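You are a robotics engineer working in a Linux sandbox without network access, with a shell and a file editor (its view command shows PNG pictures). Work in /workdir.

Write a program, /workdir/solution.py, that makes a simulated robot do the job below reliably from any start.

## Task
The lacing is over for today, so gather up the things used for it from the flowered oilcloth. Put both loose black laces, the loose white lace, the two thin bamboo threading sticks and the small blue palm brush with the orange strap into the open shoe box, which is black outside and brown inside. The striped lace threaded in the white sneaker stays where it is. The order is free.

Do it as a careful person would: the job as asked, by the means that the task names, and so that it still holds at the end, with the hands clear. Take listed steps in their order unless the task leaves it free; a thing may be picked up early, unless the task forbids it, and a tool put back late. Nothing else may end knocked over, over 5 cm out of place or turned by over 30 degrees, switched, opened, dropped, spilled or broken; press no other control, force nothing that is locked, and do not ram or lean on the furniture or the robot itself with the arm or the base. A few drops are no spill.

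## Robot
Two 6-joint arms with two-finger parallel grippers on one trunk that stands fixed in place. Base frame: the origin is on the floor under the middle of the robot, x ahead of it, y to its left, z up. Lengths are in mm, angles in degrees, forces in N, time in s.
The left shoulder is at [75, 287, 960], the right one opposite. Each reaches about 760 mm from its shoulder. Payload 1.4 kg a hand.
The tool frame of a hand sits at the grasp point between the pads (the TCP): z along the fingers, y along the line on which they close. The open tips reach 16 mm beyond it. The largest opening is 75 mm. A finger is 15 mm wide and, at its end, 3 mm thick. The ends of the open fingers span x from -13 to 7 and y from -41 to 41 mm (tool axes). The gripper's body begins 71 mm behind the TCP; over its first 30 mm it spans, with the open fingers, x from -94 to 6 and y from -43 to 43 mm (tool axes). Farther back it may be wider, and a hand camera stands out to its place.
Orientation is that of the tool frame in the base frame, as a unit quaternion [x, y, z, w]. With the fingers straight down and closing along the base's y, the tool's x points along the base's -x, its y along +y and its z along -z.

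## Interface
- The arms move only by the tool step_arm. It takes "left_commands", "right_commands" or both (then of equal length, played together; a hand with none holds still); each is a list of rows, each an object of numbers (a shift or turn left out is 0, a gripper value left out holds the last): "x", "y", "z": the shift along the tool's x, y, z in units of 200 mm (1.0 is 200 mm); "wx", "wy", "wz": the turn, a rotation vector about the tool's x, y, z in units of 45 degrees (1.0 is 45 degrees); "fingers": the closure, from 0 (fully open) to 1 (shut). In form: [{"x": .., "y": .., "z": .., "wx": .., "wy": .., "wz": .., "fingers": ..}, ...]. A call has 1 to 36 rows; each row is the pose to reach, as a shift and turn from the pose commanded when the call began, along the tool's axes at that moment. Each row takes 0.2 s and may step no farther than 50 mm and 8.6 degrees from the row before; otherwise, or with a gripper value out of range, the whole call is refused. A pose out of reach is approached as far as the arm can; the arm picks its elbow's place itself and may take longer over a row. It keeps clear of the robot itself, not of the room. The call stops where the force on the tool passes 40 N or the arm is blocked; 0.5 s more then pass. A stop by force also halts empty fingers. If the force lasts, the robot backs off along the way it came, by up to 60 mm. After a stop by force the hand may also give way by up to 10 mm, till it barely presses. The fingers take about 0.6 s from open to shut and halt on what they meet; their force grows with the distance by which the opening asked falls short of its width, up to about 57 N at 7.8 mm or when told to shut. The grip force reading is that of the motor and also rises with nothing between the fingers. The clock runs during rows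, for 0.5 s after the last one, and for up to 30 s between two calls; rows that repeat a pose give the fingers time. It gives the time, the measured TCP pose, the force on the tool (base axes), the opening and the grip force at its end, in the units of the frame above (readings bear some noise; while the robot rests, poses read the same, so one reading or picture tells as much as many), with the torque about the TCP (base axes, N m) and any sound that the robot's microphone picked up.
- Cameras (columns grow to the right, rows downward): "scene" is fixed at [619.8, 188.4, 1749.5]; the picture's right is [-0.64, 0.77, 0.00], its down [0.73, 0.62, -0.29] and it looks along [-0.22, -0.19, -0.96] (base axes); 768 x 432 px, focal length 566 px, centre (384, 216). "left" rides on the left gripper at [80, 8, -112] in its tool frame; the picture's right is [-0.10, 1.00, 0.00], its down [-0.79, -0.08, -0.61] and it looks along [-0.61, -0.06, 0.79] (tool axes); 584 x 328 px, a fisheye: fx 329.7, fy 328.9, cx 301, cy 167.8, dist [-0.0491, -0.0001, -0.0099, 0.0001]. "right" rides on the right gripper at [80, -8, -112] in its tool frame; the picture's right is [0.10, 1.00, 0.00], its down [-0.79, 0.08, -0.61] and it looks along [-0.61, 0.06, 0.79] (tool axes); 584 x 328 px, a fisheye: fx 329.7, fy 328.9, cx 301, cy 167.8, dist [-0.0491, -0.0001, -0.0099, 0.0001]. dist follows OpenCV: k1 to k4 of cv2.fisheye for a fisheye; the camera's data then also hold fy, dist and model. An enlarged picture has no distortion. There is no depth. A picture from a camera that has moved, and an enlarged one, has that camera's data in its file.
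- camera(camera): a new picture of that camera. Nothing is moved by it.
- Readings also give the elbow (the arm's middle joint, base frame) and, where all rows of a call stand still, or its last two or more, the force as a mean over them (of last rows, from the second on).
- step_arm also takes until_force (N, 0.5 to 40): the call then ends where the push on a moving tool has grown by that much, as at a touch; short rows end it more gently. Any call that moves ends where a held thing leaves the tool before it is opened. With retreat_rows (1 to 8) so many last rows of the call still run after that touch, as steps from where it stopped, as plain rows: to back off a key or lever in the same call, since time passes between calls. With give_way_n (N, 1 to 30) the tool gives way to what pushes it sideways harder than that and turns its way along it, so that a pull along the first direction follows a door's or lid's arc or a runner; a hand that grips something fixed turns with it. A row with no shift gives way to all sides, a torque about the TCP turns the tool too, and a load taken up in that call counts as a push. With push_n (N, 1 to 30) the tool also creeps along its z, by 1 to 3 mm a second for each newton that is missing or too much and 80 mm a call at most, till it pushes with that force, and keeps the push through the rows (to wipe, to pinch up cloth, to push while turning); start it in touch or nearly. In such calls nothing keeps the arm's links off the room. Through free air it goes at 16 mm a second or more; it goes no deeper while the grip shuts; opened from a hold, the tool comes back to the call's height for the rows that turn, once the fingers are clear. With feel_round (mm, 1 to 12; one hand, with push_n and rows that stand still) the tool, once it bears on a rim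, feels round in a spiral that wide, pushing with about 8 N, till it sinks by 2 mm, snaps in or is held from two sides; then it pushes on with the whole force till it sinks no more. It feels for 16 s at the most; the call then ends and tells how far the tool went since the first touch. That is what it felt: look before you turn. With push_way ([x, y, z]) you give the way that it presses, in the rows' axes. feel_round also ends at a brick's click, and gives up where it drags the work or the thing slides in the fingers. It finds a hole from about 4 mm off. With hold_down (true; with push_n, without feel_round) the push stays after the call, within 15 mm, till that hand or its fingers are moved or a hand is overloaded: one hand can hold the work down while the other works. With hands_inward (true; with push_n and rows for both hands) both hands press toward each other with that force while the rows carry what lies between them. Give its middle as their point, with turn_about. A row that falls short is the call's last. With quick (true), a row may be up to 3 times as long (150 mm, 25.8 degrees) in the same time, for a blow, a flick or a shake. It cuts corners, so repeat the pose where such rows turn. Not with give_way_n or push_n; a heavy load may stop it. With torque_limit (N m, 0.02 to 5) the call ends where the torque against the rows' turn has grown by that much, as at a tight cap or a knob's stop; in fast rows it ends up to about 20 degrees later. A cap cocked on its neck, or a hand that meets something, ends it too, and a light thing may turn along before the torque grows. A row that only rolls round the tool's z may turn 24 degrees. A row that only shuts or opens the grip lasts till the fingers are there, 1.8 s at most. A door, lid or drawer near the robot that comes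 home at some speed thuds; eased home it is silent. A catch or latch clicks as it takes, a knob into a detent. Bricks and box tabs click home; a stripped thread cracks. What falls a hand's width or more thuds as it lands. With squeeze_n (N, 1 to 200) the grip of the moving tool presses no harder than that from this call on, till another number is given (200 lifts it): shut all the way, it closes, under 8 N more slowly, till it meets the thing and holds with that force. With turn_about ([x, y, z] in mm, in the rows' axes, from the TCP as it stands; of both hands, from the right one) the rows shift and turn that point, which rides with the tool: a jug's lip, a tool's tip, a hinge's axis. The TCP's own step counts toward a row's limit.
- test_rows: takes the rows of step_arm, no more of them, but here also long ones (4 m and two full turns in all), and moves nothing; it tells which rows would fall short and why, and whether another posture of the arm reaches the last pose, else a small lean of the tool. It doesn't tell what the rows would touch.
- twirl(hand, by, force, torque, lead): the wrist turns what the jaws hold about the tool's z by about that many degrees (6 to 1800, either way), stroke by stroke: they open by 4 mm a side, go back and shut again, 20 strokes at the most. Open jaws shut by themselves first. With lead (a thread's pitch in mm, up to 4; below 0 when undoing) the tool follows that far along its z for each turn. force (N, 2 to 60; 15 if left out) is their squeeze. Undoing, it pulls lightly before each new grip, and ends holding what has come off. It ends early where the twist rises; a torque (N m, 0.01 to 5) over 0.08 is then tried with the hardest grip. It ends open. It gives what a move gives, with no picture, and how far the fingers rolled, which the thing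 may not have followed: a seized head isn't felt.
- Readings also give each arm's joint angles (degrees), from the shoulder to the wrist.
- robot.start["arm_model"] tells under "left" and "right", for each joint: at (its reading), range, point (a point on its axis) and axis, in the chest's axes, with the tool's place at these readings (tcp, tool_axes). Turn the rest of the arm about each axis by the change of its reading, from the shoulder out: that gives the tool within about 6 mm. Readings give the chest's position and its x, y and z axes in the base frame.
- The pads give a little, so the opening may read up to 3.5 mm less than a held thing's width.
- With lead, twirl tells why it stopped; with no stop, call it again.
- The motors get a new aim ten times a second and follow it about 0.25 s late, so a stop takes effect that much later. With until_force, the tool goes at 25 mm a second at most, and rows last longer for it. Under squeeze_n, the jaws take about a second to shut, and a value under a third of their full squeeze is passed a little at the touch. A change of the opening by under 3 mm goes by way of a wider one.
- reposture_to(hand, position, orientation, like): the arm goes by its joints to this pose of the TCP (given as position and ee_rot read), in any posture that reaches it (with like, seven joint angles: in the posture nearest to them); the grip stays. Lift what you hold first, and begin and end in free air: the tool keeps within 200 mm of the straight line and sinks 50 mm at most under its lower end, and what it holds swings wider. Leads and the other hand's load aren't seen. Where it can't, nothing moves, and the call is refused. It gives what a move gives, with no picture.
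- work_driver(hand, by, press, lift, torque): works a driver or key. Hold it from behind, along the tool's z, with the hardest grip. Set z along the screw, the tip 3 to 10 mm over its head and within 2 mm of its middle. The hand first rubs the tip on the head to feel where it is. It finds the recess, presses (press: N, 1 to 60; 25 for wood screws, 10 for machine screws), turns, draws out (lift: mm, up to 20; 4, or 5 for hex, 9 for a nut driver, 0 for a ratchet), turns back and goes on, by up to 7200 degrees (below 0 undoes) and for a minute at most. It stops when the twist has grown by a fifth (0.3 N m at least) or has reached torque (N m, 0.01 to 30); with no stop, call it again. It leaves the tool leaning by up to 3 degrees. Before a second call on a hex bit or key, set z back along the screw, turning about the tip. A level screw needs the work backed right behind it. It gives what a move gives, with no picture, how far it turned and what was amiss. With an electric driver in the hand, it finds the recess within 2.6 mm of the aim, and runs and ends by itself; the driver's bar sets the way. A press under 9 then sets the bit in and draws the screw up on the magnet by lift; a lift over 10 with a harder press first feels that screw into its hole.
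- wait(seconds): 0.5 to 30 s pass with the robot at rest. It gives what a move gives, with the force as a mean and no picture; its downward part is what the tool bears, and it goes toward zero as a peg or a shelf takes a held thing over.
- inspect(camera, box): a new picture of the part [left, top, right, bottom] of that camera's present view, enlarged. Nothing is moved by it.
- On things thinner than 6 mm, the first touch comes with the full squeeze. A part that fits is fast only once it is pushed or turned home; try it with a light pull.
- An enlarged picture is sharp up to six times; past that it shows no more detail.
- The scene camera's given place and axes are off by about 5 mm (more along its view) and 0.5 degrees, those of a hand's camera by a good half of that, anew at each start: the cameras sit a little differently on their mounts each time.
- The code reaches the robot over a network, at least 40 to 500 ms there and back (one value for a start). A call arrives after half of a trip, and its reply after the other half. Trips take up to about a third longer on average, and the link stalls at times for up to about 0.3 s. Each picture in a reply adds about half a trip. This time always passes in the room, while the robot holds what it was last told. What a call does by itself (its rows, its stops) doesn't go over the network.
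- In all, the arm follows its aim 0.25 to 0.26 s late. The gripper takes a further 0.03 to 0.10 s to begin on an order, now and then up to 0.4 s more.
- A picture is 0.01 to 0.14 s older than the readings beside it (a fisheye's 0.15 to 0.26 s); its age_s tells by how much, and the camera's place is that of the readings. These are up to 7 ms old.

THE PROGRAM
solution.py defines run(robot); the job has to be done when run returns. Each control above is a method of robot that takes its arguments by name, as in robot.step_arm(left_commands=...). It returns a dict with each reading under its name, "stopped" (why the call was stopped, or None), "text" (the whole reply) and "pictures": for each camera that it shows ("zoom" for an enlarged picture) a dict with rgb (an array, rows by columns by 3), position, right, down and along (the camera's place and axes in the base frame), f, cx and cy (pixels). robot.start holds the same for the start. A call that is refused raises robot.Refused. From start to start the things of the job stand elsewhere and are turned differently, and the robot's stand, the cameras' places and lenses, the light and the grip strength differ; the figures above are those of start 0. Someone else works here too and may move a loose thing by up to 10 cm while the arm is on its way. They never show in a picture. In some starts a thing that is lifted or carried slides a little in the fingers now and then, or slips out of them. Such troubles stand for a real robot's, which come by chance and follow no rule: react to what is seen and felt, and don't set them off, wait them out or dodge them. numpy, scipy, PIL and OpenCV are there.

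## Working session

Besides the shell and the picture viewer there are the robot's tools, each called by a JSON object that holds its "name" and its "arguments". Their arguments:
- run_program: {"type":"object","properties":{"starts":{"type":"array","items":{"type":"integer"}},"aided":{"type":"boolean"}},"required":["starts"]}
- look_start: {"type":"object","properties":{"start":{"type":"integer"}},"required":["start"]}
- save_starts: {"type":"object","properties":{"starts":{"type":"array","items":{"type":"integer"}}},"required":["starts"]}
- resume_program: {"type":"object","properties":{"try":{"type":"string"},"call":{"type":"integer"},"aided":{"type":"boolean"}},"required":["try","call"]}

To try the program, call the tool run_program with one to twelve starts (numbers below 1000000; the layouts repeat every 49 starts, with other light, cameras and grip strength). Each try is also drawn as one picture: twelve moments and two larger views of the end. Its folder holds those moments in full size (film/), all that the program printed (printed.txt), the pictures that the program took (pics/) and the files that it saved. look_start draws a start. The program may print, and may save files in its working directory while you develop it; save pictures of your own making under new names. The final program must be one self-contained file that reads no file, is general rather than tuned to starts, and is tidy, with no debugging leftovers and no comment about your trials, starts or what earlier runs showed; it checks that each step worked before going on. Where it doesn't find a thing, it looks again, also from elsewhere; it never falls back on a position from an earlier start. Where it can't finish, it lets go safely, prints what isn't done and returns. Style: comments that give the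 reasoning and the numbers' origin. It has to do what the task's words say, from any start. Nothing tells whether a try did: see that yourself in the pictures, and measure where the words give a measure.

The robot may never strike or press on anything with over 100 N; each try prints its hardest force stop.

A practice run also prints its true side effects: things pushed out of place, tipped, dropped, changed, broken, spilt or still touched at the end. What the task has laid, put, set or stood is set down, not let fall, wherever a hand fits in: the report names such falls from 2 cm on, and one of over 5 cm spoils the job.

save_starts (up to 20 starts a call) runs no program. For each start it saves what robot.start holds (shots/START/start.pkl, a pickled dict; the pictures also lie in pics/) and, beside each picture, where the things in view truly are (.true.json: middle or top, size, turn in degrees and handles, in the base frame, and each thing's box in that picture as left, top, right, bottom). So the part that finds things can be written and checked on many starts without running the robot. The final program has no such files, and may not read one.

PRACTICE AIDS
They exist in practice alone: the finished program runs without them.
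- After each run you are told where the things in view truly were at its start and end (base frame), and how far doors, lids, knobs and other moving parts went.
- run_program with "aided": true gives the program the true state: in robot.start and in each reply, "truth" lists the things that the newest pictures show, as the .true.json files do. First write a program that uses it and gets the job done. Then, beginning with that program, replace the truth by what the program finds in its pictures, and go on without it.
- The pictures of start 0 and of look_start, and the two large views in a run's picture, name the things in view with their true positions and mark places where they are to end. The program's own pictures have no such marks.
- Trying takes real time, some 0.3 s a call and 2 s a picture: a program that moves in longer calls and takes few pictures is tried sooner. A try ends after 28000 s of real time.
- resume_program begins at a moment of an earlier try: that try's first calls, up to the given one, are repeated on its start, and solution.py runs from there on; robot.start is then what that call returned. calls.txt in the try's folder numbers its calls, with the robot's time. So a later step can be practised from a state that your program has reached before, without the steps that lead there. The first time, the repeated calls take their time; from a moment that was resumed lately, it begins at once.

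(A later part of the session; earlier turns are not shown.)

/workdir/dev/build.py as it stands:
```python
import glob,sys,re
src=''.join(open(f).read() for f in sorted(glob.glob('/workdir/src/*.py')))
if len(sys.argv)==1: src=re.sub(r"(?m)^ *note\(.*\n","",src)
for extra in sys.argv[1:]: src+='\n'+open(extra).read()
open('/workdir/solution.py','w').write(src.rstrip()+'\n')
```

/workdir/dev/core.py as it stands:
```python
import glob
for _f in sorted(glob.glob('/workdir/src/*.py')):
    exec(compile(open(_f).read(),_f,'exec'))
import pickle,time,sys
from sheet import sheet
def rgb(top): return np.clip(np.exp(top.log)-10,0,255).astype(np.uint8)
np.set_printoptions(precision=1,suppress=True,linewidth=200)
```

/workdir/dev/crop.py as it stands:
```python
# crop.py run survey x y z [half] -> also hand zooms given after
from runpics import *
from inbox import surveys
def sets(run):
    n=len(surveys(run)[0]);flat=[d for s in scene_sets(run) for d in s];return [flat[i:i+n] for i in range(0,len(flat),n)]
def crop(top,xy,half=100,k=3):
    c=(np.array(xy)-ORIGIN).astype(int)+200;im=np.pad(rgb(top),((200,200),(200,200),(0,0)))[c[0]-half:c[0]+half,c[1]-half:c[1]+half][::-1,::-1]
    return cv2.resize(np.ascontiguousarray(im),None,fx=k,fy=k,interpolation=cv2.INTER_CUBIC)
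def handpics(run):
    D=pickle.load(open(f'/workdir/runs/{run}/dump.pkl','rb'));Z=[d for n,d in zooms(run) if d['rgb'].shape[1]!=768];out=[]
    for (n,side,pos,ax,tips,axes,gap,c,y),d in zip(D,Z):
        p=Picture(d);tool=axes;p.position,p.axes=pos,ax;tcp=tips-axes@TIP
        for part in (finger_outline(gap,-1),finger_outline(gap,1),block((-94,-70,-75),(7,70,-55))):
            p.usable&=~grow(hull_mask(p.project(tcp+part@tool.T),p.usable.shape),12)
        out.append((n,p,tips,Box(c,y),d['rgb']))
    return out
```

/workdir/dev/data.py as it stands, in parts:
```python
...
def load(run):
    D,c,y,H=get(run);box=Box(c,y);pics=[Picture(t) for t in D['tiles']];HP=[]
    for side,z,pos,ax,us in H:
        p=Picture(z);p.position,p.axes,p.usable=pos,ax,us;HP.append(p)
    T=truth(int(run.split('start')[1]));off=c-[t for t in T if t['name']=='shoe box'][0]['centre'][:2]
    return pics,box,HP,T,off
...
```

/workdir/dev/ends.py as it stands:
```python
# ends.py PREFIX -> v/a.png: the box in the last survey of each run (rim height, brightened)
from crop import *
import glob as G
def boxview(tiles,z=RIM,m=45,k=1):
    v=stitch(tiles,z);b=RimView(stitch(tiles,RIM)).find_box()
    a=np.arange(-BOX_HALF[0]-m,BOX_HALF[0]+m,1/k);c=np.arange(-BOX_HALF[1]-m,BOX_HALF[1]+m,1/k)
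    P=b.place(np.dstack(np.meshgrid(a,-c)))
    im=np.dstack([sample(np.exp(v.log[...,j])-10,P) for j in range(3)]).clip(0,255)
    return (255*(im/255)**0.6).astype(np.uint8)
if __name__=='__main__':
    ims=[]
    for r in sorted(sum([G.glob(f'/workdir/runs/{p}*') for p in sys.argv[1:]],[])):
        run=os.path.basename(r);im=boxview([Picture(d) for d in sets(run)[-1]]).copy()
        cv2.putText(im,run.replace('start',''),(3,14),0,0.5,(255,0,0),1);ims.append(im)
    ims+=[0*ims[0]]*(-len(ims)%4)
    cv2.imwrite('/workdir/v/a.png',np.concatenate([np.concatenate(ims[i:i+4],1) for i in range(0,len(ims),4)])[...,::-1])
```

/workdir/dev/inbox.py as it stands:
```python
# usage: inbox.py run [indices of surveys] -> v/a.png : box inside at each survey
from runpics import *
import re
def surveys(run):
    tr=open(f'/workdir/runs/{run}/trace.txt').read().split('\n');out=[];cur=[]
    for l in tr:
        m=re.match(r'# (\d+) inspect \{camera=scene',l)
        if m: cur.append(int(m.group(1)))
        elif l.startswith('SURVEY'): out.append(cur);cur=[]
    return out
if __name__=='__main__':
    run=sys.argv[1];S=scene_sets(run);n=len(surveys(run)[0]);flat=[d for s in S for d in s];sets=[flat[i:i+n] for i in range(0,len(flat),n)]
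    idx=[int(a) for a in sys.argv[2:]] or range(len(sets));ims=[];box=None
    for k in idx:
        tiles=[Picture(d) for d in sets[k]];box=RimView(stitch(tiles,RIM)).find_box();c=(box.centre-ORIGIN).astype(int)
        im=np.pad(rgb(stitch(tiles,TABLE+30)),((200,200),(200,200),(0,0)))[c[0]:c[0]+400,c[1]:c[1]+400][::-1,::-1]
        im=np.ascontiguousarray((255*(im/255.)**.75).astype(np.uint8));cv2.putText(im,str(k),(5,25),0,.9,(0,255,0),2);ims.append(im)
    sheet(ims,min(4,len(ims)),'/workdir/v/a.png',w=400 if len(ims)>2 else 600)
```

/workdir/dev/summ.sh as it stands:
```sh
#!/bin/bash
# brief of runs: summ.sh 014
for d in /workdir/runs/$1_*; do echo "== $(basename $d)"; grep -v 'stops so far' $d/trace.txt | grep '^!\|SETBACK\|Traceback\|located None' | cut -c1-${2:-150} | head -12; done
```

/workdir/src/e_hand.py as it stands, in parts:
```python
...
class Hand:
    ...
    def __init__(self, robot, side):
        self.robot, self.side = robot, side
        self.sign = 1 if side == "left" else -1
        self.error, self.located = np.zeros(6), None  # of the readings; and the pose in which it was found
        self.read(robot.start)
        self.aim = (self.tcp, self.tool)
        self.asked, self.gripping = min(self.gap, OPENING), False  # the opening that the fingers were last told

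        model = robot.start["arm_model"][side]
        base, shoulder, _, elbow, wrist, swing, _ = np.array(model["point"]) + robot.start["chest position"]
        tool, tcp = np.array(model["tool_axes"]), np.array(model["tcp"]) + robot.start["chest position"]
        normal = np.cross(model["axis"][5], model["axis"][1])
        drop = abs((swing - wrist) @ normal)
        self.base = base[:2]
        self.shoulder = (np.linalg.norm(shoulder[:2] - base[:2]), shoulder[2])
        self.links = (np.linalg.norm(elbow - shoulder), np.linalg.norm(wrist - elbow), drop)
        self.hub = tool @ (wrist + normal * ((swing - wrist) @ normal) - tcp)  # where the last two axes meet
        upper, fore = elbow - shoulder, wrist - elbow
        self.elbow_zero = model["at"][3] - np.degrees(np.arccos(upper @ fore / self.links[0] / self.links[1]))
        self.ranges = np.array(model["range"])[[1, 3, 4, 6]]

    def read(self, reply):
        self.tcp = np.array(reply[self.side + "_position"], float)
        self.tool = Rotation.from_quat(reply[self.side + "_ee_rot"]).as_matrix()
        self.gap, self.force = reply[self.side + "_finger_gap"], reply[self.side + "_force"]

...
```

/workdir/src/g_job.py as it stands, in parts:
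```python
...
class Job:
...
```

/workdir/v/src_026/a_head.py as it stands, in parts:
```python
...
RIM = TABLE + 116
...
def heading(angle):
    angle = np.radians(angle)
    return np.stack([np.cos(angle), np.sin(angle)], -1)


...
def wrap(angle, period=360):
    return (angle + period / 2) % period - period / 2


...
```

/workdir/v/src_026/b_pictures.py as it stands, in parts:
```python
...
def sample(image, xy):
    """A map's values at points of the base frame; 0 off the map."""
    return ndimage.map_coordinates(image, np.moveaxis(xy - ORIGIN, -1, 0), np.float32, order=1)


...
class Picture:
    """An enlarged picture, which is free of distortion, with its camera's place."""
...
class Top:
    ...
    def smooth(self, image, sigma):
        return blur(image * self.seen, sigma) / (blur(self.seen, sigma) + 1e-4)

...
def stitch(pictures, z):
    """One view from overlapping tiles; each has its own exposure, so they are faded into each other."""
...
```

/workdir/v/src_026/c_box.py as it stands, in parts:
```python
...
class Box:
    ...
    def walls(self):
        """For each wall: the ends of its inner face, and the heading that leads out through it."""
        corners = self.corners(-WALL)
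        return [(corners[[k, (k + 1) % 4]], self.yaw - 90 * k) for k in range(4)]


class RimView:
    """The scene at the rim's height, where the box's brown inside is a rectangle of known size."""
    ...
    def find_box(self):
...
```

{"name": "run_program", "arguments": {"starts": [109,110,111,112,113,114,115,116,117,118,119,120]}}

```text
start 109: the program ran to its end; ended at 662 s after 342 calls; force stops 0; side effects: none; picture: runs/028_start109/film.png
truly, at the start (base frame, mm): black lace middle [420.0, 321.0, 725.0]; shoe box middle [490.0, 35.0, 778.0], turned -167.0 degrees; black lace middle [545.0, 325.0, 725.0]; bamboo lacing stick middle [466.0, -138.0, 722.0], turned -10.0 degrees; short bamboo stick middle [544.0, 201.0, 722.0], turned -4.0 degrees; white lace middle [419.0, -202.0, 727.0]; blue palm brush middle [672.0, -238.0, 734.0], turned 89.0 degrees
truly, at the end (base frame, mm): black lace middle [413.0, 24.0, 732.0]; shoe box middle [490.0, 35.0, 778.0], turned -167.0 degrees; black lace middle [441.0, -15.0, 737.0]; bamboo lacing stick middle [462.0, 17.0, 726.0], turned 147.0 degrees; short bamboo stick middle [546.0, 74.0, 726.0], turned 12.0 degrees; white lace middle [535.0, 32.0, 732.0]; blue palm brush middle [587.0, 44.0, 743.0], turned -30.0 degrees
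All six things are in the box.

start 110: the program ran to its end; ended at 696 s after 372 calls; force stops 0; side effects: none; picture: runs/028_start110/film.png
truly, at the start (base frame, mm): black lace middle [320.0, 321.0, 725.0]; shoe box middle [393.0, 44.0, 778.0], turned 177.0 degrees; black lace middle [445.0, 325.0, 725.0]; bamboo lacing stick middle [339.0, -115.0, 722.0], turned -7.0 degrees; short bamboo stick middle [319.0, 194.0, 722.0], turned 162.0 degrees; white lace middle [319.0, -203.0, 727.0]; blue palm brush middle [508.0, -129.0, 735.0], turned -48.0 degrees
truly, at the end (base frame, mm): black lace middle [459.0, 54.0, 732.0]; shoe box middle [393.0, 44.0, 778.0], turned 177.0 degrees; black lace middle [460.0, 22.0, 739.0]; bamboo lacing stick middle [428.0, 91.0, 726.0], turned -18.0 degrees; short bamboo stick middle [451.0, 16.0, 740.0], turned 173.0 degrees; white lace middle [443.0, 32.0, 730.0]; blue palm brush middle [355.0, 41.0, 738.0], turned -2.0 degrees
Trying again: the bamboo stick has been moved.
All six things are in the box.

start 111: the program ran to its end; ended at 993 s after 520 calls; force stops 0; side effects: none; picture: runs/028_start111/film.png
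truly, at the start (base frame, mm): black lace middle [320.0, 221.0, 725.0]; shoe box middle [395.0, -39.0, 778.0], turned 94.0 degrees; black lace middle [445.0, 225.0, 725.0]; bamboo lacing stick middle [360.0, -215.0, 722.0], turned -180.0 degrees; short bamboo stick middle [330.0, 125.0, 722.0], turned -180.0 degrees; white lace middle [319.0, -302.0, 727.0]; blue palm brush middle [421.0, -347.0, 734.0], turned 57.0 degrees
truly, at the end (base frame, mm): black lace middle [387.0, -122.0, 732.0]; shoe box middle [397.0, -47.0, 778.0], turned 94.0 degrees; black lace middle [381.0, -102.0, 737.0]; bamboo lacing stick middle [461.0, -93.0, 732.0], turned 79.0 degrees; short bamboo stick middle [380.0, -133.0, 735.0], turned -109.0 degrees; white lace middle [401.0, -74.0, 729.0]; blue palm brush middle [390.0, -18.0, 742.0], turned 92.0 degrees
Trying again: the fingers missed the lace over the rim.
Trying again: the fingers missed the lace over the rim.
Trying again: the fingers missed the lace over the rim.
Trying again: the bamboo stick has been moved.
All six things are in the box.

start 112: the program ran to its end; ended at 608 s after 361 calls; force stops 0; side effects: none; picture: runs/028_start112/film.png
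truly, at the start (base frame, mm): black lace middle [320.0, 221.0, 725.0]; shoe box middle [376.0, -55.0, 778.0], turned -175.0 degrees; black lace middle [445.0, 225.0, 725.0]; bamboo lacing stick middle [381.0, -303.0, 722.0], turned -90.0 degrees; short bamboo stick middle [350.0, 127.0, 722.0], turned 32.0 degrees; white lace middle [319.0, -302.0, 727.0]; blue palm brush middle [487.0, -273.0, 734.0], turned 154.0 degrees
truly, at the end (base frame, mm): black lace middle [442.0, -56.0, 733.0]; shoe box middle [376.0, -55.0, 778.0], turned -175.0 degrees; black lace middle [459.0, -75.0, 740.0]; bamboo lacing stick middle [418.0, 2.0, 726.0], turned -171.0 degrees; short bamboo stick middle [285.0, -86.0, 726.0], turned 50.0 degrees; white lace middle [462.0, -94.0, 731.0]; blue palm brush middle [362.0, -57.0, 738.0], turned -175.0 degrees
All six things are in the box.

start 113: the program ran to its end; ended at 856 s after 480 calls; force stops 0; side effects: none; picture: runs/028_start113/film.png
truly, at the start (base frame, mm): black lace middle [320.0, 271.0, 725.0]; shoe box middle [383.0, -44.0, 778.0], turned -9.0 degrees; black lace middle [445.0, 275.0, 725.0]; bamboo lacing stick middle [360.0, -165.0, 722.0], turned -180.0 degrees; short bamboo stick middle [358.0, 150.0, 722.0], turned 67.0 degrees; white lace middle [319.0, -253.0, 727.0]; blue palm brush middle [447.0, -231.0, 734.0], turned 166.0 degrees
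truly, at the end (base frame, mm): black lace middle [342.0, -19.0, 731.0]; shoe box middle [387.0, -58.0, 778.0], turned -8.0 degrees; black lace middle [319.0, -73.0, 743.0]; bamboo lacing stick middle [366.0, -108.0, 755.0], turned 158.0 degrees; short bamboo stick middle [347.0, -1.0, 731.0], turned -28.0 degrees; white lace middle [323.0, -63.0, 731.0]; blue palm brush middle [379.0, -109.0, 738.0], turned -100.0 degrees
Trying again: the blue palm brush has been moved.
All six things are in the box.

start 114: the program ran to its end; ended at 718 s after 412 calls; force stops 0; side effects: none; picture: runs/028_start114/film.png
truly, at the start (base frame, mm): black lace middle [420.0, 271.0, 725.0]; shoe box middle [524.0, 8.0, 778.0], turned 92.0 degrees; black lace middle [545.0, 275.0, 725.0]; bamboo lacing stick middle [460.0, -165.0, 722.0], turned -180.0 degrees; short bamboo stick middle [430.0, 175.0, 722.0], turned -180.0 degrees; white lace middle [419.0, -253.0, 727.0]; blue palm brush middle [510.0, -284.0, 734.0], turned 69.0 degrees
truly, at the end (base frame, mm): black lace middle [544.0, 94.0, 734.0]; shoe box middle [524.0, 8.0, 778.0], turned 92.0 degrees; black lace middle [522.0, -66.0, 736.0]; bamboo lacing stick middle [491.0, -20.0, 731.0], turned 106.0 degrees; short bamboo stick middle [546.0, 107.0, 742.0], turned 46.0 degrees; white lace middle [552.0, -6.0, 729.0]; blue palm brush middle [570.0, -17.0, 748.0], turned -86.0 degrees
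All six things are in the box.

start 115: the program ran to its end; ended at 789 s after 394 calls; force stops 0; side effects: none; picture: runs/028_start115/film.png
truly, at the start (base frame, mm): black lace middle [420.0, 271.0, 725.0]; shoe box middle [465.0, 10.0, 778.0], turned 180.0 degrees; black lace middle [545.0, 275.0, 725.0]; bamboo lacing stick middle [590.0, -157.0, 722.0], turned 161.0 degrees; short bamboo stick middle [438.0, 184.0, 722.0], turned 6.0 degrees; white lace middle [419.0, -253.0, 727.0]; blue palm brush middle [656.0, -255.0, 734.0], turned -68.0 degrees
truly, at the end (base frame, mm): black lace middle [526.0, 36.0, 729.0]; shoe box middle [465.0, 10.0, 778.0], turned 180.0 degrees; black lace middle [532.0, 49.0, 734.0]; bamboo lacing stick middle [496.0, -13.0, 726.0], turned 178.0 degrees; short bamboo stick middle [466.0, -38.0, 726.0], turned 13.0 degrees; white lace middle [404.0, 57.0, 729.0]; blue palm brush middle [415.0, 67.0, 748.0], turned 164.0 degrees
Trying again: the bamboo stick has been moved.
All six things are in the box.

start 116: the program ran to its end; ended at 571 s after 349 calls; force stops 0; side effects: none; picture: runs/028_start116/film.png
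truly, at the start (base frame, mm): black lace middle [370.0, 221.0, 725.0]; shoe box middle [439.0, -47.0, 778.0], turned -173.0 degrees; black lace middle [495.0, 225.0, 725.0]; bamboo lacing stick middle [458.0, -314.0, 722.0], turned 94.0 degrees; short bamboo stick middle [350.0, 92.0, 722.0], turned -168.0 degrees; white lace middle [369.0, -303.0, 727.0]; blue palm brush middle [559.0, -327.0, 734.0], turned 102.0 degrees
truly, at the end (base frame, mm): black lace middle [347.0, -71.0, 736.0]; shoe box middle [439.0, -47.0, 778.0], turned -173.0 degrees; black lace middle [356.0, -83.0, 745.0]; bamboo lacing stick middle [474.0, 7.0, 726.0], turned -9.0 degrees; short bamboo stick middle [516.0, -49.0, 726.0], turned 23.0 degrees; white lace middle [334.0, -46.0, 730.0]; blue palm brush middle [424.0, -49.0, 738.0], turned 9.0 degrees
All six things are in the box.

start 117: the program ran to its end; ended at 542 s after 332 calls; force stops 0; side effects: none; picture: runs/028_start117/film.png
truly, at the start (base frame, mm): black lace middle [320.0, 271.0, 725.0]; shoe box middle [368.0, 4.0, 778.0], turned -8.0 degrees; black lace middle [445.0, 275.0, 725.0]; bamboo lacing stick middle [324.0, -147.0, 722.0], turned 1.0 degrees; short bamboo stick middle [315.0, 188.0, 722.0], turned -25.0 degrees; white lace middle [319.0, -253.0, 727.0]; blue palm brush middle [413.0, -206.0, 734.0], turned 157.0 degrees
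truly, at the end (base frame, mm): black lace middle [290.0, 6.0, 732.0]; shoe box middle [368.0, 4.0, 778.0], turned -8.0 degrees; black lace middle [300.0, 40.0, 738.0]; bamboo lacing stick middle [326.0, 45.0, 726.0], turned 1.0 degrees; short bamboo stick middle [302.0, -23.0, 726.0], turned 21.0 degrees; white lace middle [466.0, -61.0, 732.0]; blue palm brush middle [399.0, 0.0, 738.0], turned 172.0 degrees
All six things are in the box.

start 118: the program ran to its end; ended at 705 s after 366 calls; force stops 0; side effects: none; picture: runs/028_start118/film.png
truly, at the start (base frame, mm): black lace middle [370.0, 221.0, 725.0]; shoe box middle [455.0, -66.0, 778.0], turned -8.0 degrees; black lace middle [495.0, 225.0, 725.0]; bamboo lacing stick middle [410.0, -215.0, 722.0], turned -180.0 degrees; short bamboo stick middle [338.0, 137.0, 722.0], turned 160.0 degrees; white lace middle [369.0, -303.0, 727.0]; blue palm brush middle [465.0, -341.0, 734.0], turned 148.0 degrees
truly, at the end (base frame, mm): black lace middle [537.0, -44.0, 729.0]; shoe box middle [455.0, -66.0, 778.0], turned -8.0 degrees; black lace middle [549.0, -75.0, 740.0]; bamboo lacing stick middle [436.0, -88.0, 726.0], turned -167.0 degrees; short bamboo stick middle [441.0, -28.0, 726.0], turned 23.0 degrees; white lace middle [381.0, -14.0, 732.0]; blue palm brush middle [496.0, -112.0, 740.0], turned -66.0 degrees
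All six things are in the box.

start 119: the program ran to its end; ended at 779 s after 412 calls; force stops 0; side effects: none; picture: runs/028_start119/film.png
truly, at the start (base frame, mm): black lace middle [370.0, 271.0, 725.0]; shoe box middle [396.0, -1.0, 778.0], turned -87.0 degrees; black lace middle [495.0, 275.0, 725.0]; bamboo lacing stick middle [423.0, -184.0, 722.0], turned -177.0 degrees; short bamboo stick middle [380.0, 175.0, 722.0], turned -180.0 degrees; white lace middle [369.0, -253.0, 727.0]; blue palm brush middle [538.0, -272.0, 734.0], turned -49.0 degrees
truly, at the end (base frame, mm): black lace middle [416.0, 83.0, 732.0]; shoe box middle [396.0, -1.0, 778.0], turned -87.0 degrees; black lace middle [376.0, -67.0, 736.0]; bamboo lacing stick middle [477.0, -15.0, 726.0], turned -84.0 degrees; short bamboo stick middle [362.0, 87.0, 728.0], turned 139.0 degrees; white lace middle [413.0, -105.0, 732.0]; blue palm brush middle [386.0, 4.0, 738.0], turned 89.0 degrees
All six things are in the box.

start 120: the program ran to its end; ended at 692 s after 420 calls; force stops 0; side effects: none; picture: runs/028_start120/film.png
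truly, at the start (base frame, mm): black lace middle [370.0, 271.0, 725.0]; shoe box middle [458.0, 17.0, 778.0], turned -180.0 degrees; black lace middle [495.0, 275.0, 725.0]; bamboo lacing stick middle [486.0, -147.0, 722.0], turned 21.0 degrees; short bamboo stick middle [345.0, 144.0, 722.0], turned 178.0 degrees; white lace middle [369.0, -252.0, 727.0]; blue palm brush middle [522.0, -268.0, 734.0], turned -1.0 degrees
truly, at the end (base frame, mm): black lace middle [547.0, 12.0, 737.0]; shoe box middle [458.0, 17.0, 778.0], turned -180.0 degrees; black lace middle [552.0, -1.0, 743.0]; bamboo lacing stick middle [504.0, 71.0, 726.0], turned 17.0 degrees; short bamboo stick middle [362.0, 52.0, 736.0], turned 134.0 degrees; white lace middle [536.0, 11.0, 731.0]; blue palm brush middle [442.0, 11.0, 738.0], turned 0.0 degrees
Trying again: the right arm stopped: short of its goal.
All six things are in the box.
```

```bash
cd /workdir/dev && python3 ends.py 028; ./summ.sh 028 170; grep 'FETCH' ../runs/028_start109/trace.txt | cut -c1-130; grep -n 'rim \|tails' ../runs/028_start111/trace.txt | cut -c1-100 | head -40
```

```text
== 028_start109
  located None tips [548.   66.3 878.8]
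  located None tips [539.   34.2 880.6]
! 255 stopped in row 2 (left hand): the held thing left the tool; the commanded pose is now the measured one (stopped in row 2 (left hand): the held thing left the tool; 
== 028_start110
SETBACK the bamboo stick has been moved
== 028_start111
SETBACK the fingers missed the lace over the rim
SETBACK the fingers missed the lace over the rim
SETBACK the fingers missed the lace over the rim
SETBACK the bamboo stick has been moved
== 028_start112
== 028_start113
SETBACK the blue palm brush has been moved
== 028_start114
== 028_start115
SETBACK the bamboo stick has been moved
== 028_start116
== 028_start117
== 028_start118
  located None tips [542.3 -60.1 875.5]
  located None tips [542.6 -69.8 876.5]
  located None tips [540.5 -67.9 908.8]
== 028_start119
== 028_start120
  located None tips [549.6  25.1 877. ]
  located None tips [546.7  17.4 876.4]
  located None tips [546.9  16.9 877.3]
! 317  (right hand out of reach, approached as far as the arm can: row 2 (row 2: the arm would meet the robot's body; short by 15.0 mm and 0.0 degrees))
SETBACK the right arm stopped: short of its goal
FETCH bamboo stick [ 468.2 -144.6] {hand=right tips=[ 468.2 -144.6  720. ] gap=18 cost=0 yaw=349.75 pitch=0 lean=0 floor=720} None
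FETCH bamboo stick [544.8 196.5] {hand=left tips=[544.8 196.5 720. ] gap=18 cost=28 yaw=356.4 pitch=40 lean=0 floor=723.86} None
FETCH white lace [ 422.1 -208.3] {hand=right tips=[ 421.6 -210.2  720. ] gap=75 cost=28.04 yaw=345 pitch=0 lean=0 floor=720} None
FETCH blue palm brush [ 678.4 -245.4] {hand=right tips=[ 678.7 -245.5  720. ] gap=75 cost=93.5 yaw=250 pitch=-35 lean=15 floor=733
FETCH black lace [412.8 319.6] {hand=left tips=[417.  315.4 720. ] gap=61 cost=40.91 yaw=315 pitch=0 lean=0 floor=720} None
FETCH black lace [545.6 310.1] {hand=left tips=[545.6 320.1 720. ] gap=75 cost=63.64 yaw=90 pitch=0 lean=0 floor=720} None
98:   rim 94 [7 8] 0.87
99:   rim 4 [7 7] 0.82
100:   rim -86 [2 9] -0.67
101:   rim -176 [7 7] -0.02
102:  tails ([ 449.3 -184.9])
103:FETCH lace over the rim [ 449.3 -184.9] {hand=right tips=[ 450.2 -196.9  824. ] gap=75 cost=24 y
146:   rim 94 [7 7] 0.83
147:   rim 4 [8 7] 0.81
148:   rim -86 [2 9] -0.54
149:   rim -176 [7 7] 0.09
150:  tails ([ 449.8 -185.1])
151:FETCH lace over the rim [ 449.8 -185.1] {hand=right tips=[ 428.7 -198.6  824. ] gap=75 cost=35 y
192:   rim 94 [7 7] 0.86
193:   rim 4 [8 7] 0.84
194:   rim -86 [2 9] -0.53
195:   rim -176 [7 7] 0.06
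196:  tails ([ 450.  -185.1])
197:FETCH lace over the rim [ 450.  -185.1] {hand=right tips=[ 472.7 -195.6  824. ] gap=75 cost=35 y
238:   rim 94 [8 8] 0.87
239:   rim 4 [8 7] 0.81
240:   rim -86 [2 8] -0.69
241:   rim -176 [7 7] 0.01
242:  tails ()
414:   rim 94 [8 8] 0.82
415:   rim 4 [7 7] 0.26
421:   rim 4 [8 7] 0.86
422:   rim -86 [2 8] -0.63
423:   rim -176 [7 7] 0.02
424:  tails ()
512:   rim 94 [8 8] 0.8
513:   rim 4 [8 7] 0.26
519:   rim 4 [8 7] 0.91
520:   rim -86 [2 8] -0.66
521:   rim -176 [7 7] 0.07
522:  tails ()
```

View /workdir/v/a.png

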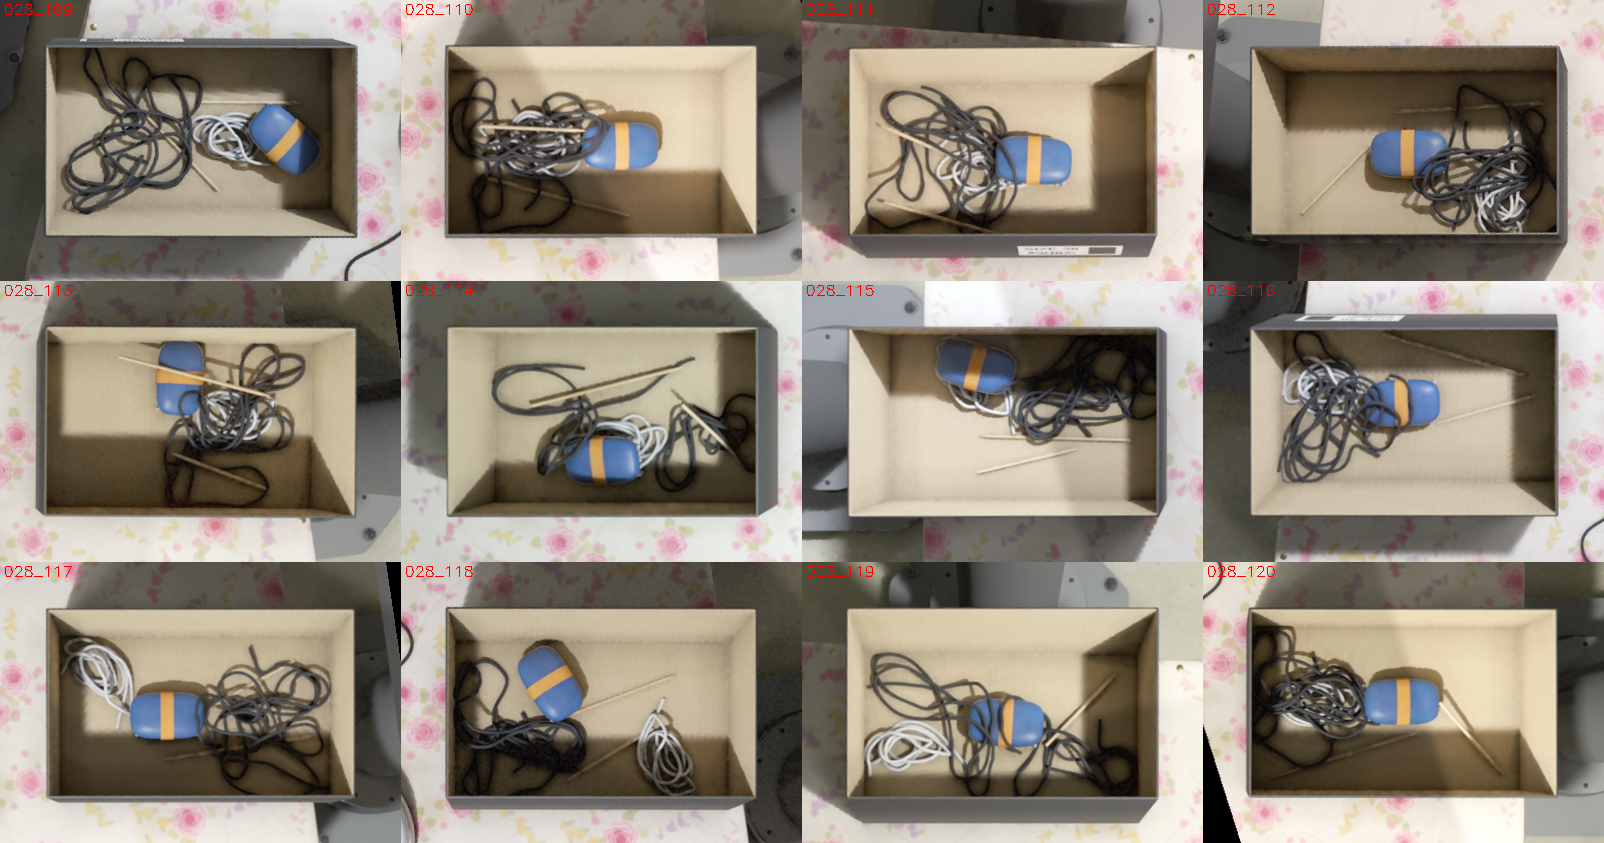

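```bash
cd /workdir/dev && cat runpics.py | head -30; cat ends.py; grep -n 'SETBACK\|SURVEY\|FETCH' ../runs/027_start109/trace.txt | sed -n 1,8p | cut -c1-80; sed -n '505,521p' ../runs/027_start109/trace.txt | cut -c1-110; grep -n . ../runs/027_start109/calls.txt | sed -n '1,3p' | cut -c1-150
```

```text
from core import *
import json,os,glob as G
from PIL import Image
def pic(path):
    d=json.load(open(path[:-4]+'.json'));d['rgb']=np.array(Image.open(path).convert('RGB'));return d
def zooms(run): return [(os.path.basename(f)[:3],pic(f)) for f in sorted(G.glob(f'/workdir/runs/{run}/pics/*_zoom.png'))]
def scene_sets(run):
    sets=[];cur=[]
    for n,d in zooms(run):
        if d['rgb'].shape[1]==768: cur.append(d)
        elif cur: sets.append(cur);cur=[]
    if cur: sets.append(cur)
    return sets
# ends.py PREFIX -> v/a.png: the box in the last survey of each run (rim height, brightened)
from crop import *
import glob as G
def boxview(tiles,z=RIM,m=45,k=1):
    v=stitch(tiles,z);b=RimView(stitch(tiles,RIM)).find_box()
    a=np.arange(-BOX_HALF[0]-m,BOX_HALF[0]+m,1/k);c=np.arange(-BOX_HALF[1]-m,BOX_HALF[1]+m,1/k)
    P=b.place(np.dstack(np.meshgrid(a,-c)))
    im=np.dstack([sample(np.exp(v.log[...,j])-10,P) for j in range(3)]).clip(0,255)
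    return (255*(im/255)**0.6).astype(np.uint8)
if __name__=='__main__':
    ims=[]
    for r in sorted(sum([G.glob(f'/workdir/runs/{p}*') for p in sys.argv[1:]],[])):
        run=os.path.basename(r);im=boxview([Picture(d) for d in sets(run)[-1]]).copy()
        cv2.putText(im,run.replace('start',''),(3,14),0,0.5,(255,0,0),1);ims.append(im)
    ims+=[0*ims[0]]*(-len(ims)%4)
    cv2.imwrite('/workdir/v/a.png',np.concatenate([np.concatenate(ims[i:i+4],1) for i in range(0,len(ims),4)])[...,::-1])
11:SURVEY box [493.3  30.6] 13.04
13:FETCH bamboo stick [ 468.2 -144.6] {hand=right tips=[ 468.2 -144.6  720. ] ga
95:SURVEY box [493.3  30.6] 13.04
97:FETCH bamboo stick [544.7 196.5] {hand=left tips=[544.7 196.5 720. ] gap=18 c
117:SETBACK the bamboo stick has been moved
128:SURVEY box [493.3  30.7] 13.04
130:FETCH white lace [ 422.1 -208.3] {hand=right tips=[ 420.1 -211.8  720. ] gap
214:SURVEY box [493.3  30.6] 13.04
# 310 inspect {camera=scene box=(0 0 272 153)}
# 311 inspect {camera=scene box=(0 139 272 292)}
# 312 inspect {camera=scene box=(0 279 272 432)}
# 313 inspect {camera=scene box=(248 0 520 153)}
# 314 inspect {camera=scene box=(248 139 520 292)}
# 315 inspect {camera=scene box=(248 279 520 432)}
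SURVEY box [493.5  30.6] 13.01
  things ((bamboo stick [643.2 168.4] 351 True 114 94.23))
FETCH bamboo stick [643.2 168.4] None None
SETBACK no hand can get at the bamboo stick
# 316 inspect {camera=scene box=(0 0 272 153)}
# 317 inspect {camera=scene box=(0 139 272 292)}
# 318 inspect {camera=scene box=(0 279 272 432)}
# 319 inspect {camera=scene box=(248 0 520 153)}
# 320 inspect {camera=scene box=(248 139 520 292)}
# 321 inspect {camera=scene box=(248 279 520 432)}
SURVEY box [493.5  30.6] 13.01
1:1 5.5 s step_arm
2:2 11.2 s step_arm
3:3 11.6 s inspect
```

```bash
cd /workdir/dev && cat > t37.py <<'E'
from crop import *
from ends import boxview
tiles=[Picture(d) for d in sets('028_start111')[1]]
v=stitch(tiles,RIM);b=RimView(v).find_box();ims=[]
for ends,out in b.walls():
    line=np.linspace(*ends,int(np.linalg.norm(ends[1]-ends[0])))[7:-7];places=line[:,None]-np.arange(-9.,16)[:,None]*heading(out)
    if abs(wrap(out+86))>10: continue
    im=np.dstack([sample(np.exp(v.log[...,j])-10,places) for j in range(3)]).clip(0,255);im=255*(im/255)**0.6
    br=sample(v.smooth(v.pink+v.yellow,0.7),places);br-=np.percentile(np.median(br,0),10)
    li=sample(v.smooth(v.light,0.7),places)
    np.set_printoptions(precision=2);print(br[[10,50,90,130,165],::1][:,:16]);print(li[[10,90,165]][:,:16])
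    ims=[im.transpose(1,0,2),np.dstack([np.clip(br.T*600+60,0,255)]*3)]
im=cv2.resize(np.concatenate(ims).astype(np.uint8),None,fx=5,fy=5,interpolation=cv2.INTER_NEAREST)
cv2.imwrite('/workdir/v/a.png',im[...,::-1])
E
python3 t37.py
cat > x_resume.py <<'E'
_run_logged=run
def run(robot):
    print(list(robot.start.keys()))
    st=_pickle.load(open('/workdir/shots/11/start.pkl','rb')) if 'arm_model' not in robot.start else None
    if st: robot.start['arm_model']=st['arm_model']
    robot.start['pictures']=robot.camera(camera='scene')['pictures']
    _run_logged(robot)
E
python3 - <<'E'
import pickle,json
st=pickle.load(open('/workdir/shots/11/start.pkl','rb'))
s=open('/workdir/dev/x_resume.py').read().replace("_pickle.load(open('/workdir/shots/11/start.pkl','rb'))",repr({'arm_model':json.loads(json.dumps(st['arm_model'],default=lambda a:a.tolist()))}))
s=s.replace("    _run_logged(robot)\n","    Job.KINDS={Stick:(1,find_sticks),WhiteLace:(0,find_white_laces),Brush:(0,find_brushes),BlackLace:(0,find_black_laces)}\n    _run_logged(robot)\n")
open('/workdir/dev/x_resume.py','w').write(s)
E
python3 build.py x_log.py x_resume.py
```

```text
[[-0.05 -0.04 -0.03 -0.03 -0.03 -0.03 -0.03 -0.03  0.02  0.07  0.03  0.01  0.03  0.04  0.04  0.05]
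 [-0.01 -0.01  0.    0.05  0.12  0.19  0.21  0.16  0.09  0.06  0.03  0.01  0.02  0.02  0.02  0.02]
 [-0.04 -0.04 -0.03 -0.01  0.03  0.09  0.14  0.18  0.18  0.13  0.04  0.01  0.02  0.03  0.03  0.03]
 [-0.03 -0.04 -0.04 -0.04 -0.04 -0.04 -0.04 -0.    0.08  0.1   0.04  0.01  0.02  0.03  0.04  0.04]
 [ 0.09  0.08  0.09  0.1   0.11  0.12  0.12  0.12  0.13  0.12  0.05  0.01  0.02  0.05  0.07  0.09]]
[[4.06 4.03 4.01 3.98 3.97 3.95 3.93 3.89 3.84 4.07 4.68 5.08 5.14 5.13 5.13 5.12]
 [3.88 3.85 3.83 3.79 3.72 3.66 3.63 3.6  3.68 4.12 4.75 5.14 5.23 5.23 5.22 5.22]
 [3.91 3.93 3.92 3.89 3.87 3.85 3.83 3.79 3.83 4.16 4.75 5.12 5.18 5.14 5.09 5.04]]
```

View /workdir/v/a.png

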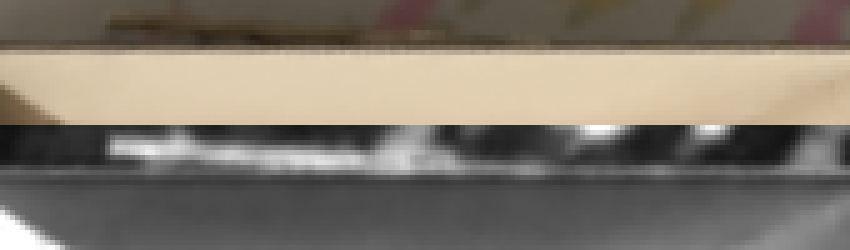

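{"name": "resume_program", "arguments": {"try": "027_start109", "call": 309}}

```text
start 109: the program ran to its end; ended at 824 s after 130 calls; force stops 0; side effects: short bamboo stick was let fall 3 cm into its place; picture: runs/029_start109/film.png
truly, at the start (base frame, mm): black lace middle [420.0, 321.0, 725.0]; shoe box middle [490.0, 35.0, 778.0], turned -167.0 degrees; black lace middle [545.0, 325.0, 725.0]; bamboo lacing stick middle [466.0, -138.0, 722.0], turned -10.0 degrees; short bamboo stick middle [544.0, 201.0, 722.0], turned -4.0 degrees; white lace middle [419.0, -202.0, 727.0]; blue palm brush middle [672.0, -238.0, 734.0], turned 89.0 degrees
truly, at the end (base frame, mm): black lace middle [422.0, -5.0, 730.0]; shoe box middle [491.0, 35.0, 778.0], turned -167.0 degrees; black lace middle [483.0, 56.0, 731.0]; bamboo lacing stick middle [463.0, 17.0, 726.0], turned 147.0 degrees; short bamboo stick middle [505.0, 66.0, 733.0], turned 36.0 degrees; white lace middle [539.0, 37.0, 730.0]; blue palm brush middle [594.0, 29.0, 743.0], turned -32.0 degrees
['stopped', 'text', 'time', 'left_position', 'left_ee_rot', 'left_force', 'left_mean force', 'left_wrist_torque', 'left_finger_gap', 'left_gripper_force', 'left_joint angles', 'left_elbow', 'right_position', 'right_ee_rot', 'right_force', 'right_mean force', 'right_wrist_torque', 'right_finger_gap', 'right_gripper_force', 'right_joint angles', 'right_elbow', "right joints allow a turn about the tool's z of", 'chest position', 'chest axes', 'pictures', 'arm_model']
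Trying again: the left arm stopped: short of its goal.
All six things are in the box.
```

```bash
cd /workdir && grep -v 'inspect\|^~' runs/029_start109/trace.txt | grep -n 'FETCH\|SETBACK\|^!\|placing\|  set\|down\|raked\|things\|located' | cut -c1-230; grep -B9 -A6 '  set' runs/029_start109/trace.txt | cut -c1-150
```

```text
2:  things ((bamboo stick [643.3 168.4] 350 True 114 93.53))
3:FETCH bamboo stick [643.3 168.4] None ({hand=left tips=[642.6 154.5 720. ] gap=0 cost=117.5 yaw=-17.57 pitch=40 lean=-32.5 floor=724.86} [ 2.3 51.9])
6:  located [ 3.2  2.8 -0.8  0.4  1.6 -0.5] tips [650.2 162.  882.4]
15:  located [ 3.5  3.1 -1.6  0.3  1.6 -0.5] tips [642.2 154.7 811. ]
19:  located [ 3.7  3.6 -1.5  0.2  1.5 -0.4] tips [643.  154.9 773.7]
22:  located [ 3.4  4.2 -1.2  0.2  1.5 -0.4] tips [641.2 154.9 745.8]
32:  down True [643.2 154.1 727.1] [642.6 154.5 720. ] 722.3
35:  raked [650.4 206.8 727.9]
40:  things ((bamboo stick [644.  203.6] 343 True 112 95.02))
41:FETCH bamboo stick [644.  203.6] {hand=left tips=[644.  203.6 720. ] gap=18 cost=32 yaw=358.87 pitch=35 lean=-2.5 floor=723.96} None
44:  located [ 1.2  2.3 -1.1  0.3  2.1 -0.8] tips [644.4 206.4 882.4]
49:  located [ 1.9  2.8 -1.   0.3  2.1 -0.8] tips [646.2 203.7 815.2]
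52:  located [ 1.8  3.1 -1.3  0.3  2.2 -0.8] tips [644.9 203.4 773.7]
55:  located [ 1.7  3.1 -1.4  0.3  2.1 -0.8] tips [644.4 202.4 743. ]
64:  down True [642.5 203.4 727.7] [644.  203.6 720. ] 723.85
66:  placing {hand=left tips=[540.9  25.2 726.4] gap=24 cost=31.29 yaw=358.01 pitch=35 lean=0 floor=729.88}
70:  located None tips [545.3  25.7 878.6]
72:  located [ 2.5  2.9 -2.7  1.7  2.2 -0.9] tips [543.6  27.8 913. ]
89:SETBACK held the left arm stopped: short of its goal
90:  placing {hand=left tips=[517.3  60.8 726.4] gap=24 cost=62.45 yaw=43.01 pitch=35 lean=0 floor=729.88}
94:  located None tips [519.3  62.  869. ]
96:  located [ 2.1  1.5 -0.4  1.6  2.7 -0.3] tips [519.3  60.7 929.9]
127:  set True [518.  59. 736.] [517.3  60.8 726.4] 2.6
136:  things ()
# 108 t=791.9 l 1 d [1.5 0.1 2. ] -> (513.7 53.1 749.3) F (-3.1 1.7 6) gap 2.6 24.3 
# 109 t=793.0 l 1 d [-1.7 -0.1 -2.4] -> (514 53.1 749.6) F (-3.2 1.7 6.4) gap 2.6 24.3 
# 110 t=794.1 l 1 d [-1.7 -0.1 -2.4] -> (514 52.8 749.6) F (-5.8 5.1 5.6) gap 2.6 24.2 
# 111 t=795.3 l 1 d [-1.7 -0.1 -2.4] -> (514.2 53.1 750.1) F (-1.1 0.8 2.8) gap 2.6 24.4 
# 112 t=796.4 l 1 d [-1.7 -0.1 -2.4] -> (514.2 53.1 750.4) F (-0.1 0.3 3.2) gap 2.6 24.6 
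# 113 t=797.4 l 1 d [-1.7 -0.1 -2.4] -> (514 52.8 750.6) F (-1.1 1 2.4) gap 2.6 24.2 
# 114 t=798.5 l 1 d [-1.7 -0.1 -2.4] -> (513.3 53.4 750) F (-2.5 1.9 1.7) gap 2.6 24.3 
# 115 t=799.5 l 1 d [-1.7 -0.1 -2.4] -> (511.7 52.3 750.2) F (-0.2 -0.8 0.6) gap 2.6 24 
# 116 t=800.5 l 1 d [-1.7 -0.1 -2.4] -> (509.9 51.8 750.1) F (1.2 -1.3 0.8) gap 2.6 24.4 
  set True [518.  59. 736.] [517.3  60.8 726.4] 2.6
# 117 t=802.1 l 2 d [0. 0. 0.] -> (507.1 51.5 751.8) F (5.3 -4.7 -1.4) gap 23.5 0.1 {squeeze_n=200}
# 118 t=804.5 l 8 d [-27.3  -4.  -40.2] -> (505.5 53.7 788.7) F (-0.6 0.3 -1.3) gap 23.5 0 
~ l [-1.6  2.2 -8.1] [0.7 1.  0.2] at [505.5  53.7 788.7]
# 119 t=807.0 l 8 d [-51.4   0.2 -71.9] -> (505.9 55.7 880.8) F (-0.7 1.2 -1.7) gap 23.5 0 
~ l [ 0.4  2.  -4.4] [0.3 0.5 0.2] at [505.9  55.7 880.8]
# 120 t=809.2 l 5 d [0. 0. 0.] -> (506.5 55.2 884) F (1.4 -1.8 -0.1) gap 0 0 {squeeze_n=20}
```

```bash
cd /workdir && grep -v 'inspect' runs/029_start109/trace.txt | awk '/placing/{p++} p>=1' | sed -n '1,64p' | cut -c1-125 | grep -v '^~' | sed 's/ gap 2.[0-9] 2[0-9.]* $//'; ls runs/029_start109/pics | tail -22 | tr '\n' ' '
```

```text
  placing {hand=left tips=[540.9  25.2 726.4] gap=24 cost=31.29 yaw=358.01 pitch=35 lean=0 floor=729.88}
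# 61 t=720.6 l 18 d [-127.3   -7.5 -165.8] -> (639.4 202.5 938.1) F (-3.5 0.2 -2.3)
# 62 t=724.6 l 16 d [  88.4 -179.1  -56.4] -> (535.4 23.2 934.3) F (3.4 -1.5 0.4)
# 63 t=726.8 l 7 d [30.2  0.2 39.9] -> (535.2 23 893.6) F (1.8 -0.3 1.3)
  located None tips [545.3  25.7 878.6]
# 65 t=729.8 l 7 d [-30.2  -0.2 -39.9] -> (532.9 24.8 929.4) F (-0.9 1.1 -1.8)
  located [ 2.5  2.9 -2.7  1.7  2.2 -0.9] tips [543.6  27.8 913. ]
# 67 t=732.9 l 5 d [33.7 -2.1 39.8] -> (531.5 23.1 883.8) F (5.8 -4.9 0.6)
# 68 t=733.9 l 1 d [ 5.1 -0.4  4.2] -> (529.8 22.8 878.6) F (3.2 -3.3 0.8)
# 69 camera {camera=scene}
  box 0.63 (0.72 [-0.8 -2.8])
# 70 t=737.9 l 12 d [53.5  6.5 75.6] -> (535.6 20.6 798) F (0.4 0 2.5)
# 71 t=739.2 l 2 d [16.   2.4 11.9] -> (533.6 20.7 783.4) F (-0.1 -0.3 3.8)
# 72 t=740.4 l 2 d [3.  1.  0.9] -> (533.6 20.3 781.4) F (1.3 -1.8 2.5)
# 73 t=741.8 l 2 d [3.1 1.2 0.8] -> (533.6 20.8 779.1) F (-3.2 2.3 2.4)
# 74 t=743.0 l 2 d [3.1 1.  0.8] -> (533.6 20.5 778.9) F (1.1 -1.3 3.6)
# 75 t=744.2 l 1 d [1.5 0.  2. ] -> (533.7 20.6 778.7) F (1.5 -1.1 4.4)
# 76 t=745.2 l 1 d [1.5 0.  2. ] -> (533.8 20.2 778.6) F (-0.5 -0.3 4.2)
# 77 t=746.3 l 1 d [1.5 0.  2. ] -> (533.9 20.2 776.7) F (-2.3 0.5 4.3)
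# 78 t=747.4 l 1 d [1.5 0.  2. ] -> (534.3 20 774.8) F (-1.3 0.9 4.2)
# 79 t=748.4 l 1 d [1.5 0.  2. ] -> (534.8 19.7 772.5) F (-2.5 0.1 4.6)
# 80 t=749.5 l 1 d [1.5 0.  2. ] -> (535.1 19.3 771.6) F (-3 0.3 6)
# 81 t=750.5 l 1 d [1.5 0.  2. ] -> (535.1 19.3 771.2) F (-6.9 3.4 7.3)
SETBACK held the left arm stopped: short of its goal
  placing {hand=left tips=[517.3  60.8 726.4] gap=24 cost=62.45 yaw=43.01 pitch=35 lean=0 floor=729.88}
# 82 t=755.0 l 17 d [-129.2  -11.6 -148.7] -> (536.8 20.6 930.6) F (-0.4 0.5 -2.3)
# 83 t=759.8 l 20 d [ 19.5  32.4 -18.7] -> (511.5 53.3 945.4) F (1.7 -0.5 1.3)
# 84 t=762.0 l 7 d [29.   2.4 40.7] -> (510.8 53.3 885.4) F (5.1 -4 0.8)
  located None tips [519.3  62.  869. ]
# 86 t=764.9 l 7 d [-29.   -2.4 -40.7] -> (511.2 53.6 944) F (-5.9 5.9 -3.7)
  located [ 2.1  1.5 -0.4  1.6  2.7 -0.3] tips [519.3  60.7 929.9]
# 88 t=768.2 l 6 d [41.1  4.7 55.2] -> (507.8 53.7 864.7) F (6.7 -5 0.7)
# 89 t=769.2 l 1 d [-6.8 -1.4 -7.8] -> (509.5 53.1 876.4) F (-1.2 0.9 -0.1)
# 90 camera {camera=scene}
  box 0.59 (0.66 [ 2.5 -0.5])
# 91 t=773.3 l 12 d [55.6  6.3 78.3] -> (513.9 51.1 794.9) F (-0.5 -0.1 2.1)
# 92 t=774.5 l 2 d [12.1  6.  13.6] -> (508.9 53.6 775.2) F (1.1 -1.8 1.5)
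# 93 t=775.6 l 1 d [ 1.4 -0.1  2.1] -> (508.8 54 773) F (-2 0 1.9)
# 94 t=776.6 l 1 d [ 1.5 -0.3  2. ] -> (508.2 54.5 768.3) F (-1.4 1.7 1.9)
# 95 t=777.9 l 1 d [ 1.4 -0.7  2.1] -> (507.8 55 766) F (-1.6 1.6 1.7)
# 96 t=779.0 l 1 d [ 1.5 -1.1  2.1] -> (508.1 54.7 765.3) F (-7.8 6.3 3.3)
# 97 t=780.2 l 1 d [1.5 0.1 2. ] -> (508.6 54.5 764.4) F (-7.7 7.1 3.4)
# 98 t=781.2 l 1 d [1.5 0.1 2. ] -> (508.9 54.2 763.7) F (-5.7 4.7 3.1)
# 99 t=782.3 l 1 d [1.5 0.1 2. ] -> (509.1 54.3 761.9) F (-5 4.1 4.5)
# 100 t=783.4 l 1 d [1.5 0.1 2. ] -> (509.4 54.4 759.9) F (-3.8 2.4 4.4)
# 101 t=784.4 l 1 d [1.5 0.1 2. ] -> (511.6 53 759.1) F (-2.9 2.2 2)
# 102 t=785.5 l 1 d [1.5 0.1 2. ] -> (511.9 52.4 755.7) F (0.1 -0.8 3.5)
# 103 t=786.5 l 1 d [1.5 0.1 2. ] -> (512.4 53.3 754.9) F (-1.3 0.7 4)
# 104 t=787.5 l 1 d [1.5 0.1 2. ] -> (512.1 53.1 752.4) F (-6.6 6 4.8)
# 105 t=788.6 l 1 d [1.5 0.1 2. ] -> (512.6 53.1 750.9) F (-2.4 1.7 4)
# 106 t=789.7 l 1 d [1.5 0.1 2. ] -> (512.9 53.2 750.4) F (-0.5 0.2 4.1)
# 107 t=790.8 l 1 d [1.5 0.1 2. ] -> (513 52.5 749.7) F (-1.5 1.4 3.8)
421_zoom.json 421_zoom.png 425_scene.json 425_scene.png 441_zoom.json 441_zoom.png 443_zoom.json 443_zoom.png 446_scene.json 446_scene.png 481_zoom.json 481_zoom.png 482_zoom.json 482_zoom.png 483_zoom.json 483_zoom.png 484_zoom.json 484_zoom.png 485_zoom.json 485_zoom.png 486_zoom.json 486_zoom.png 
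```

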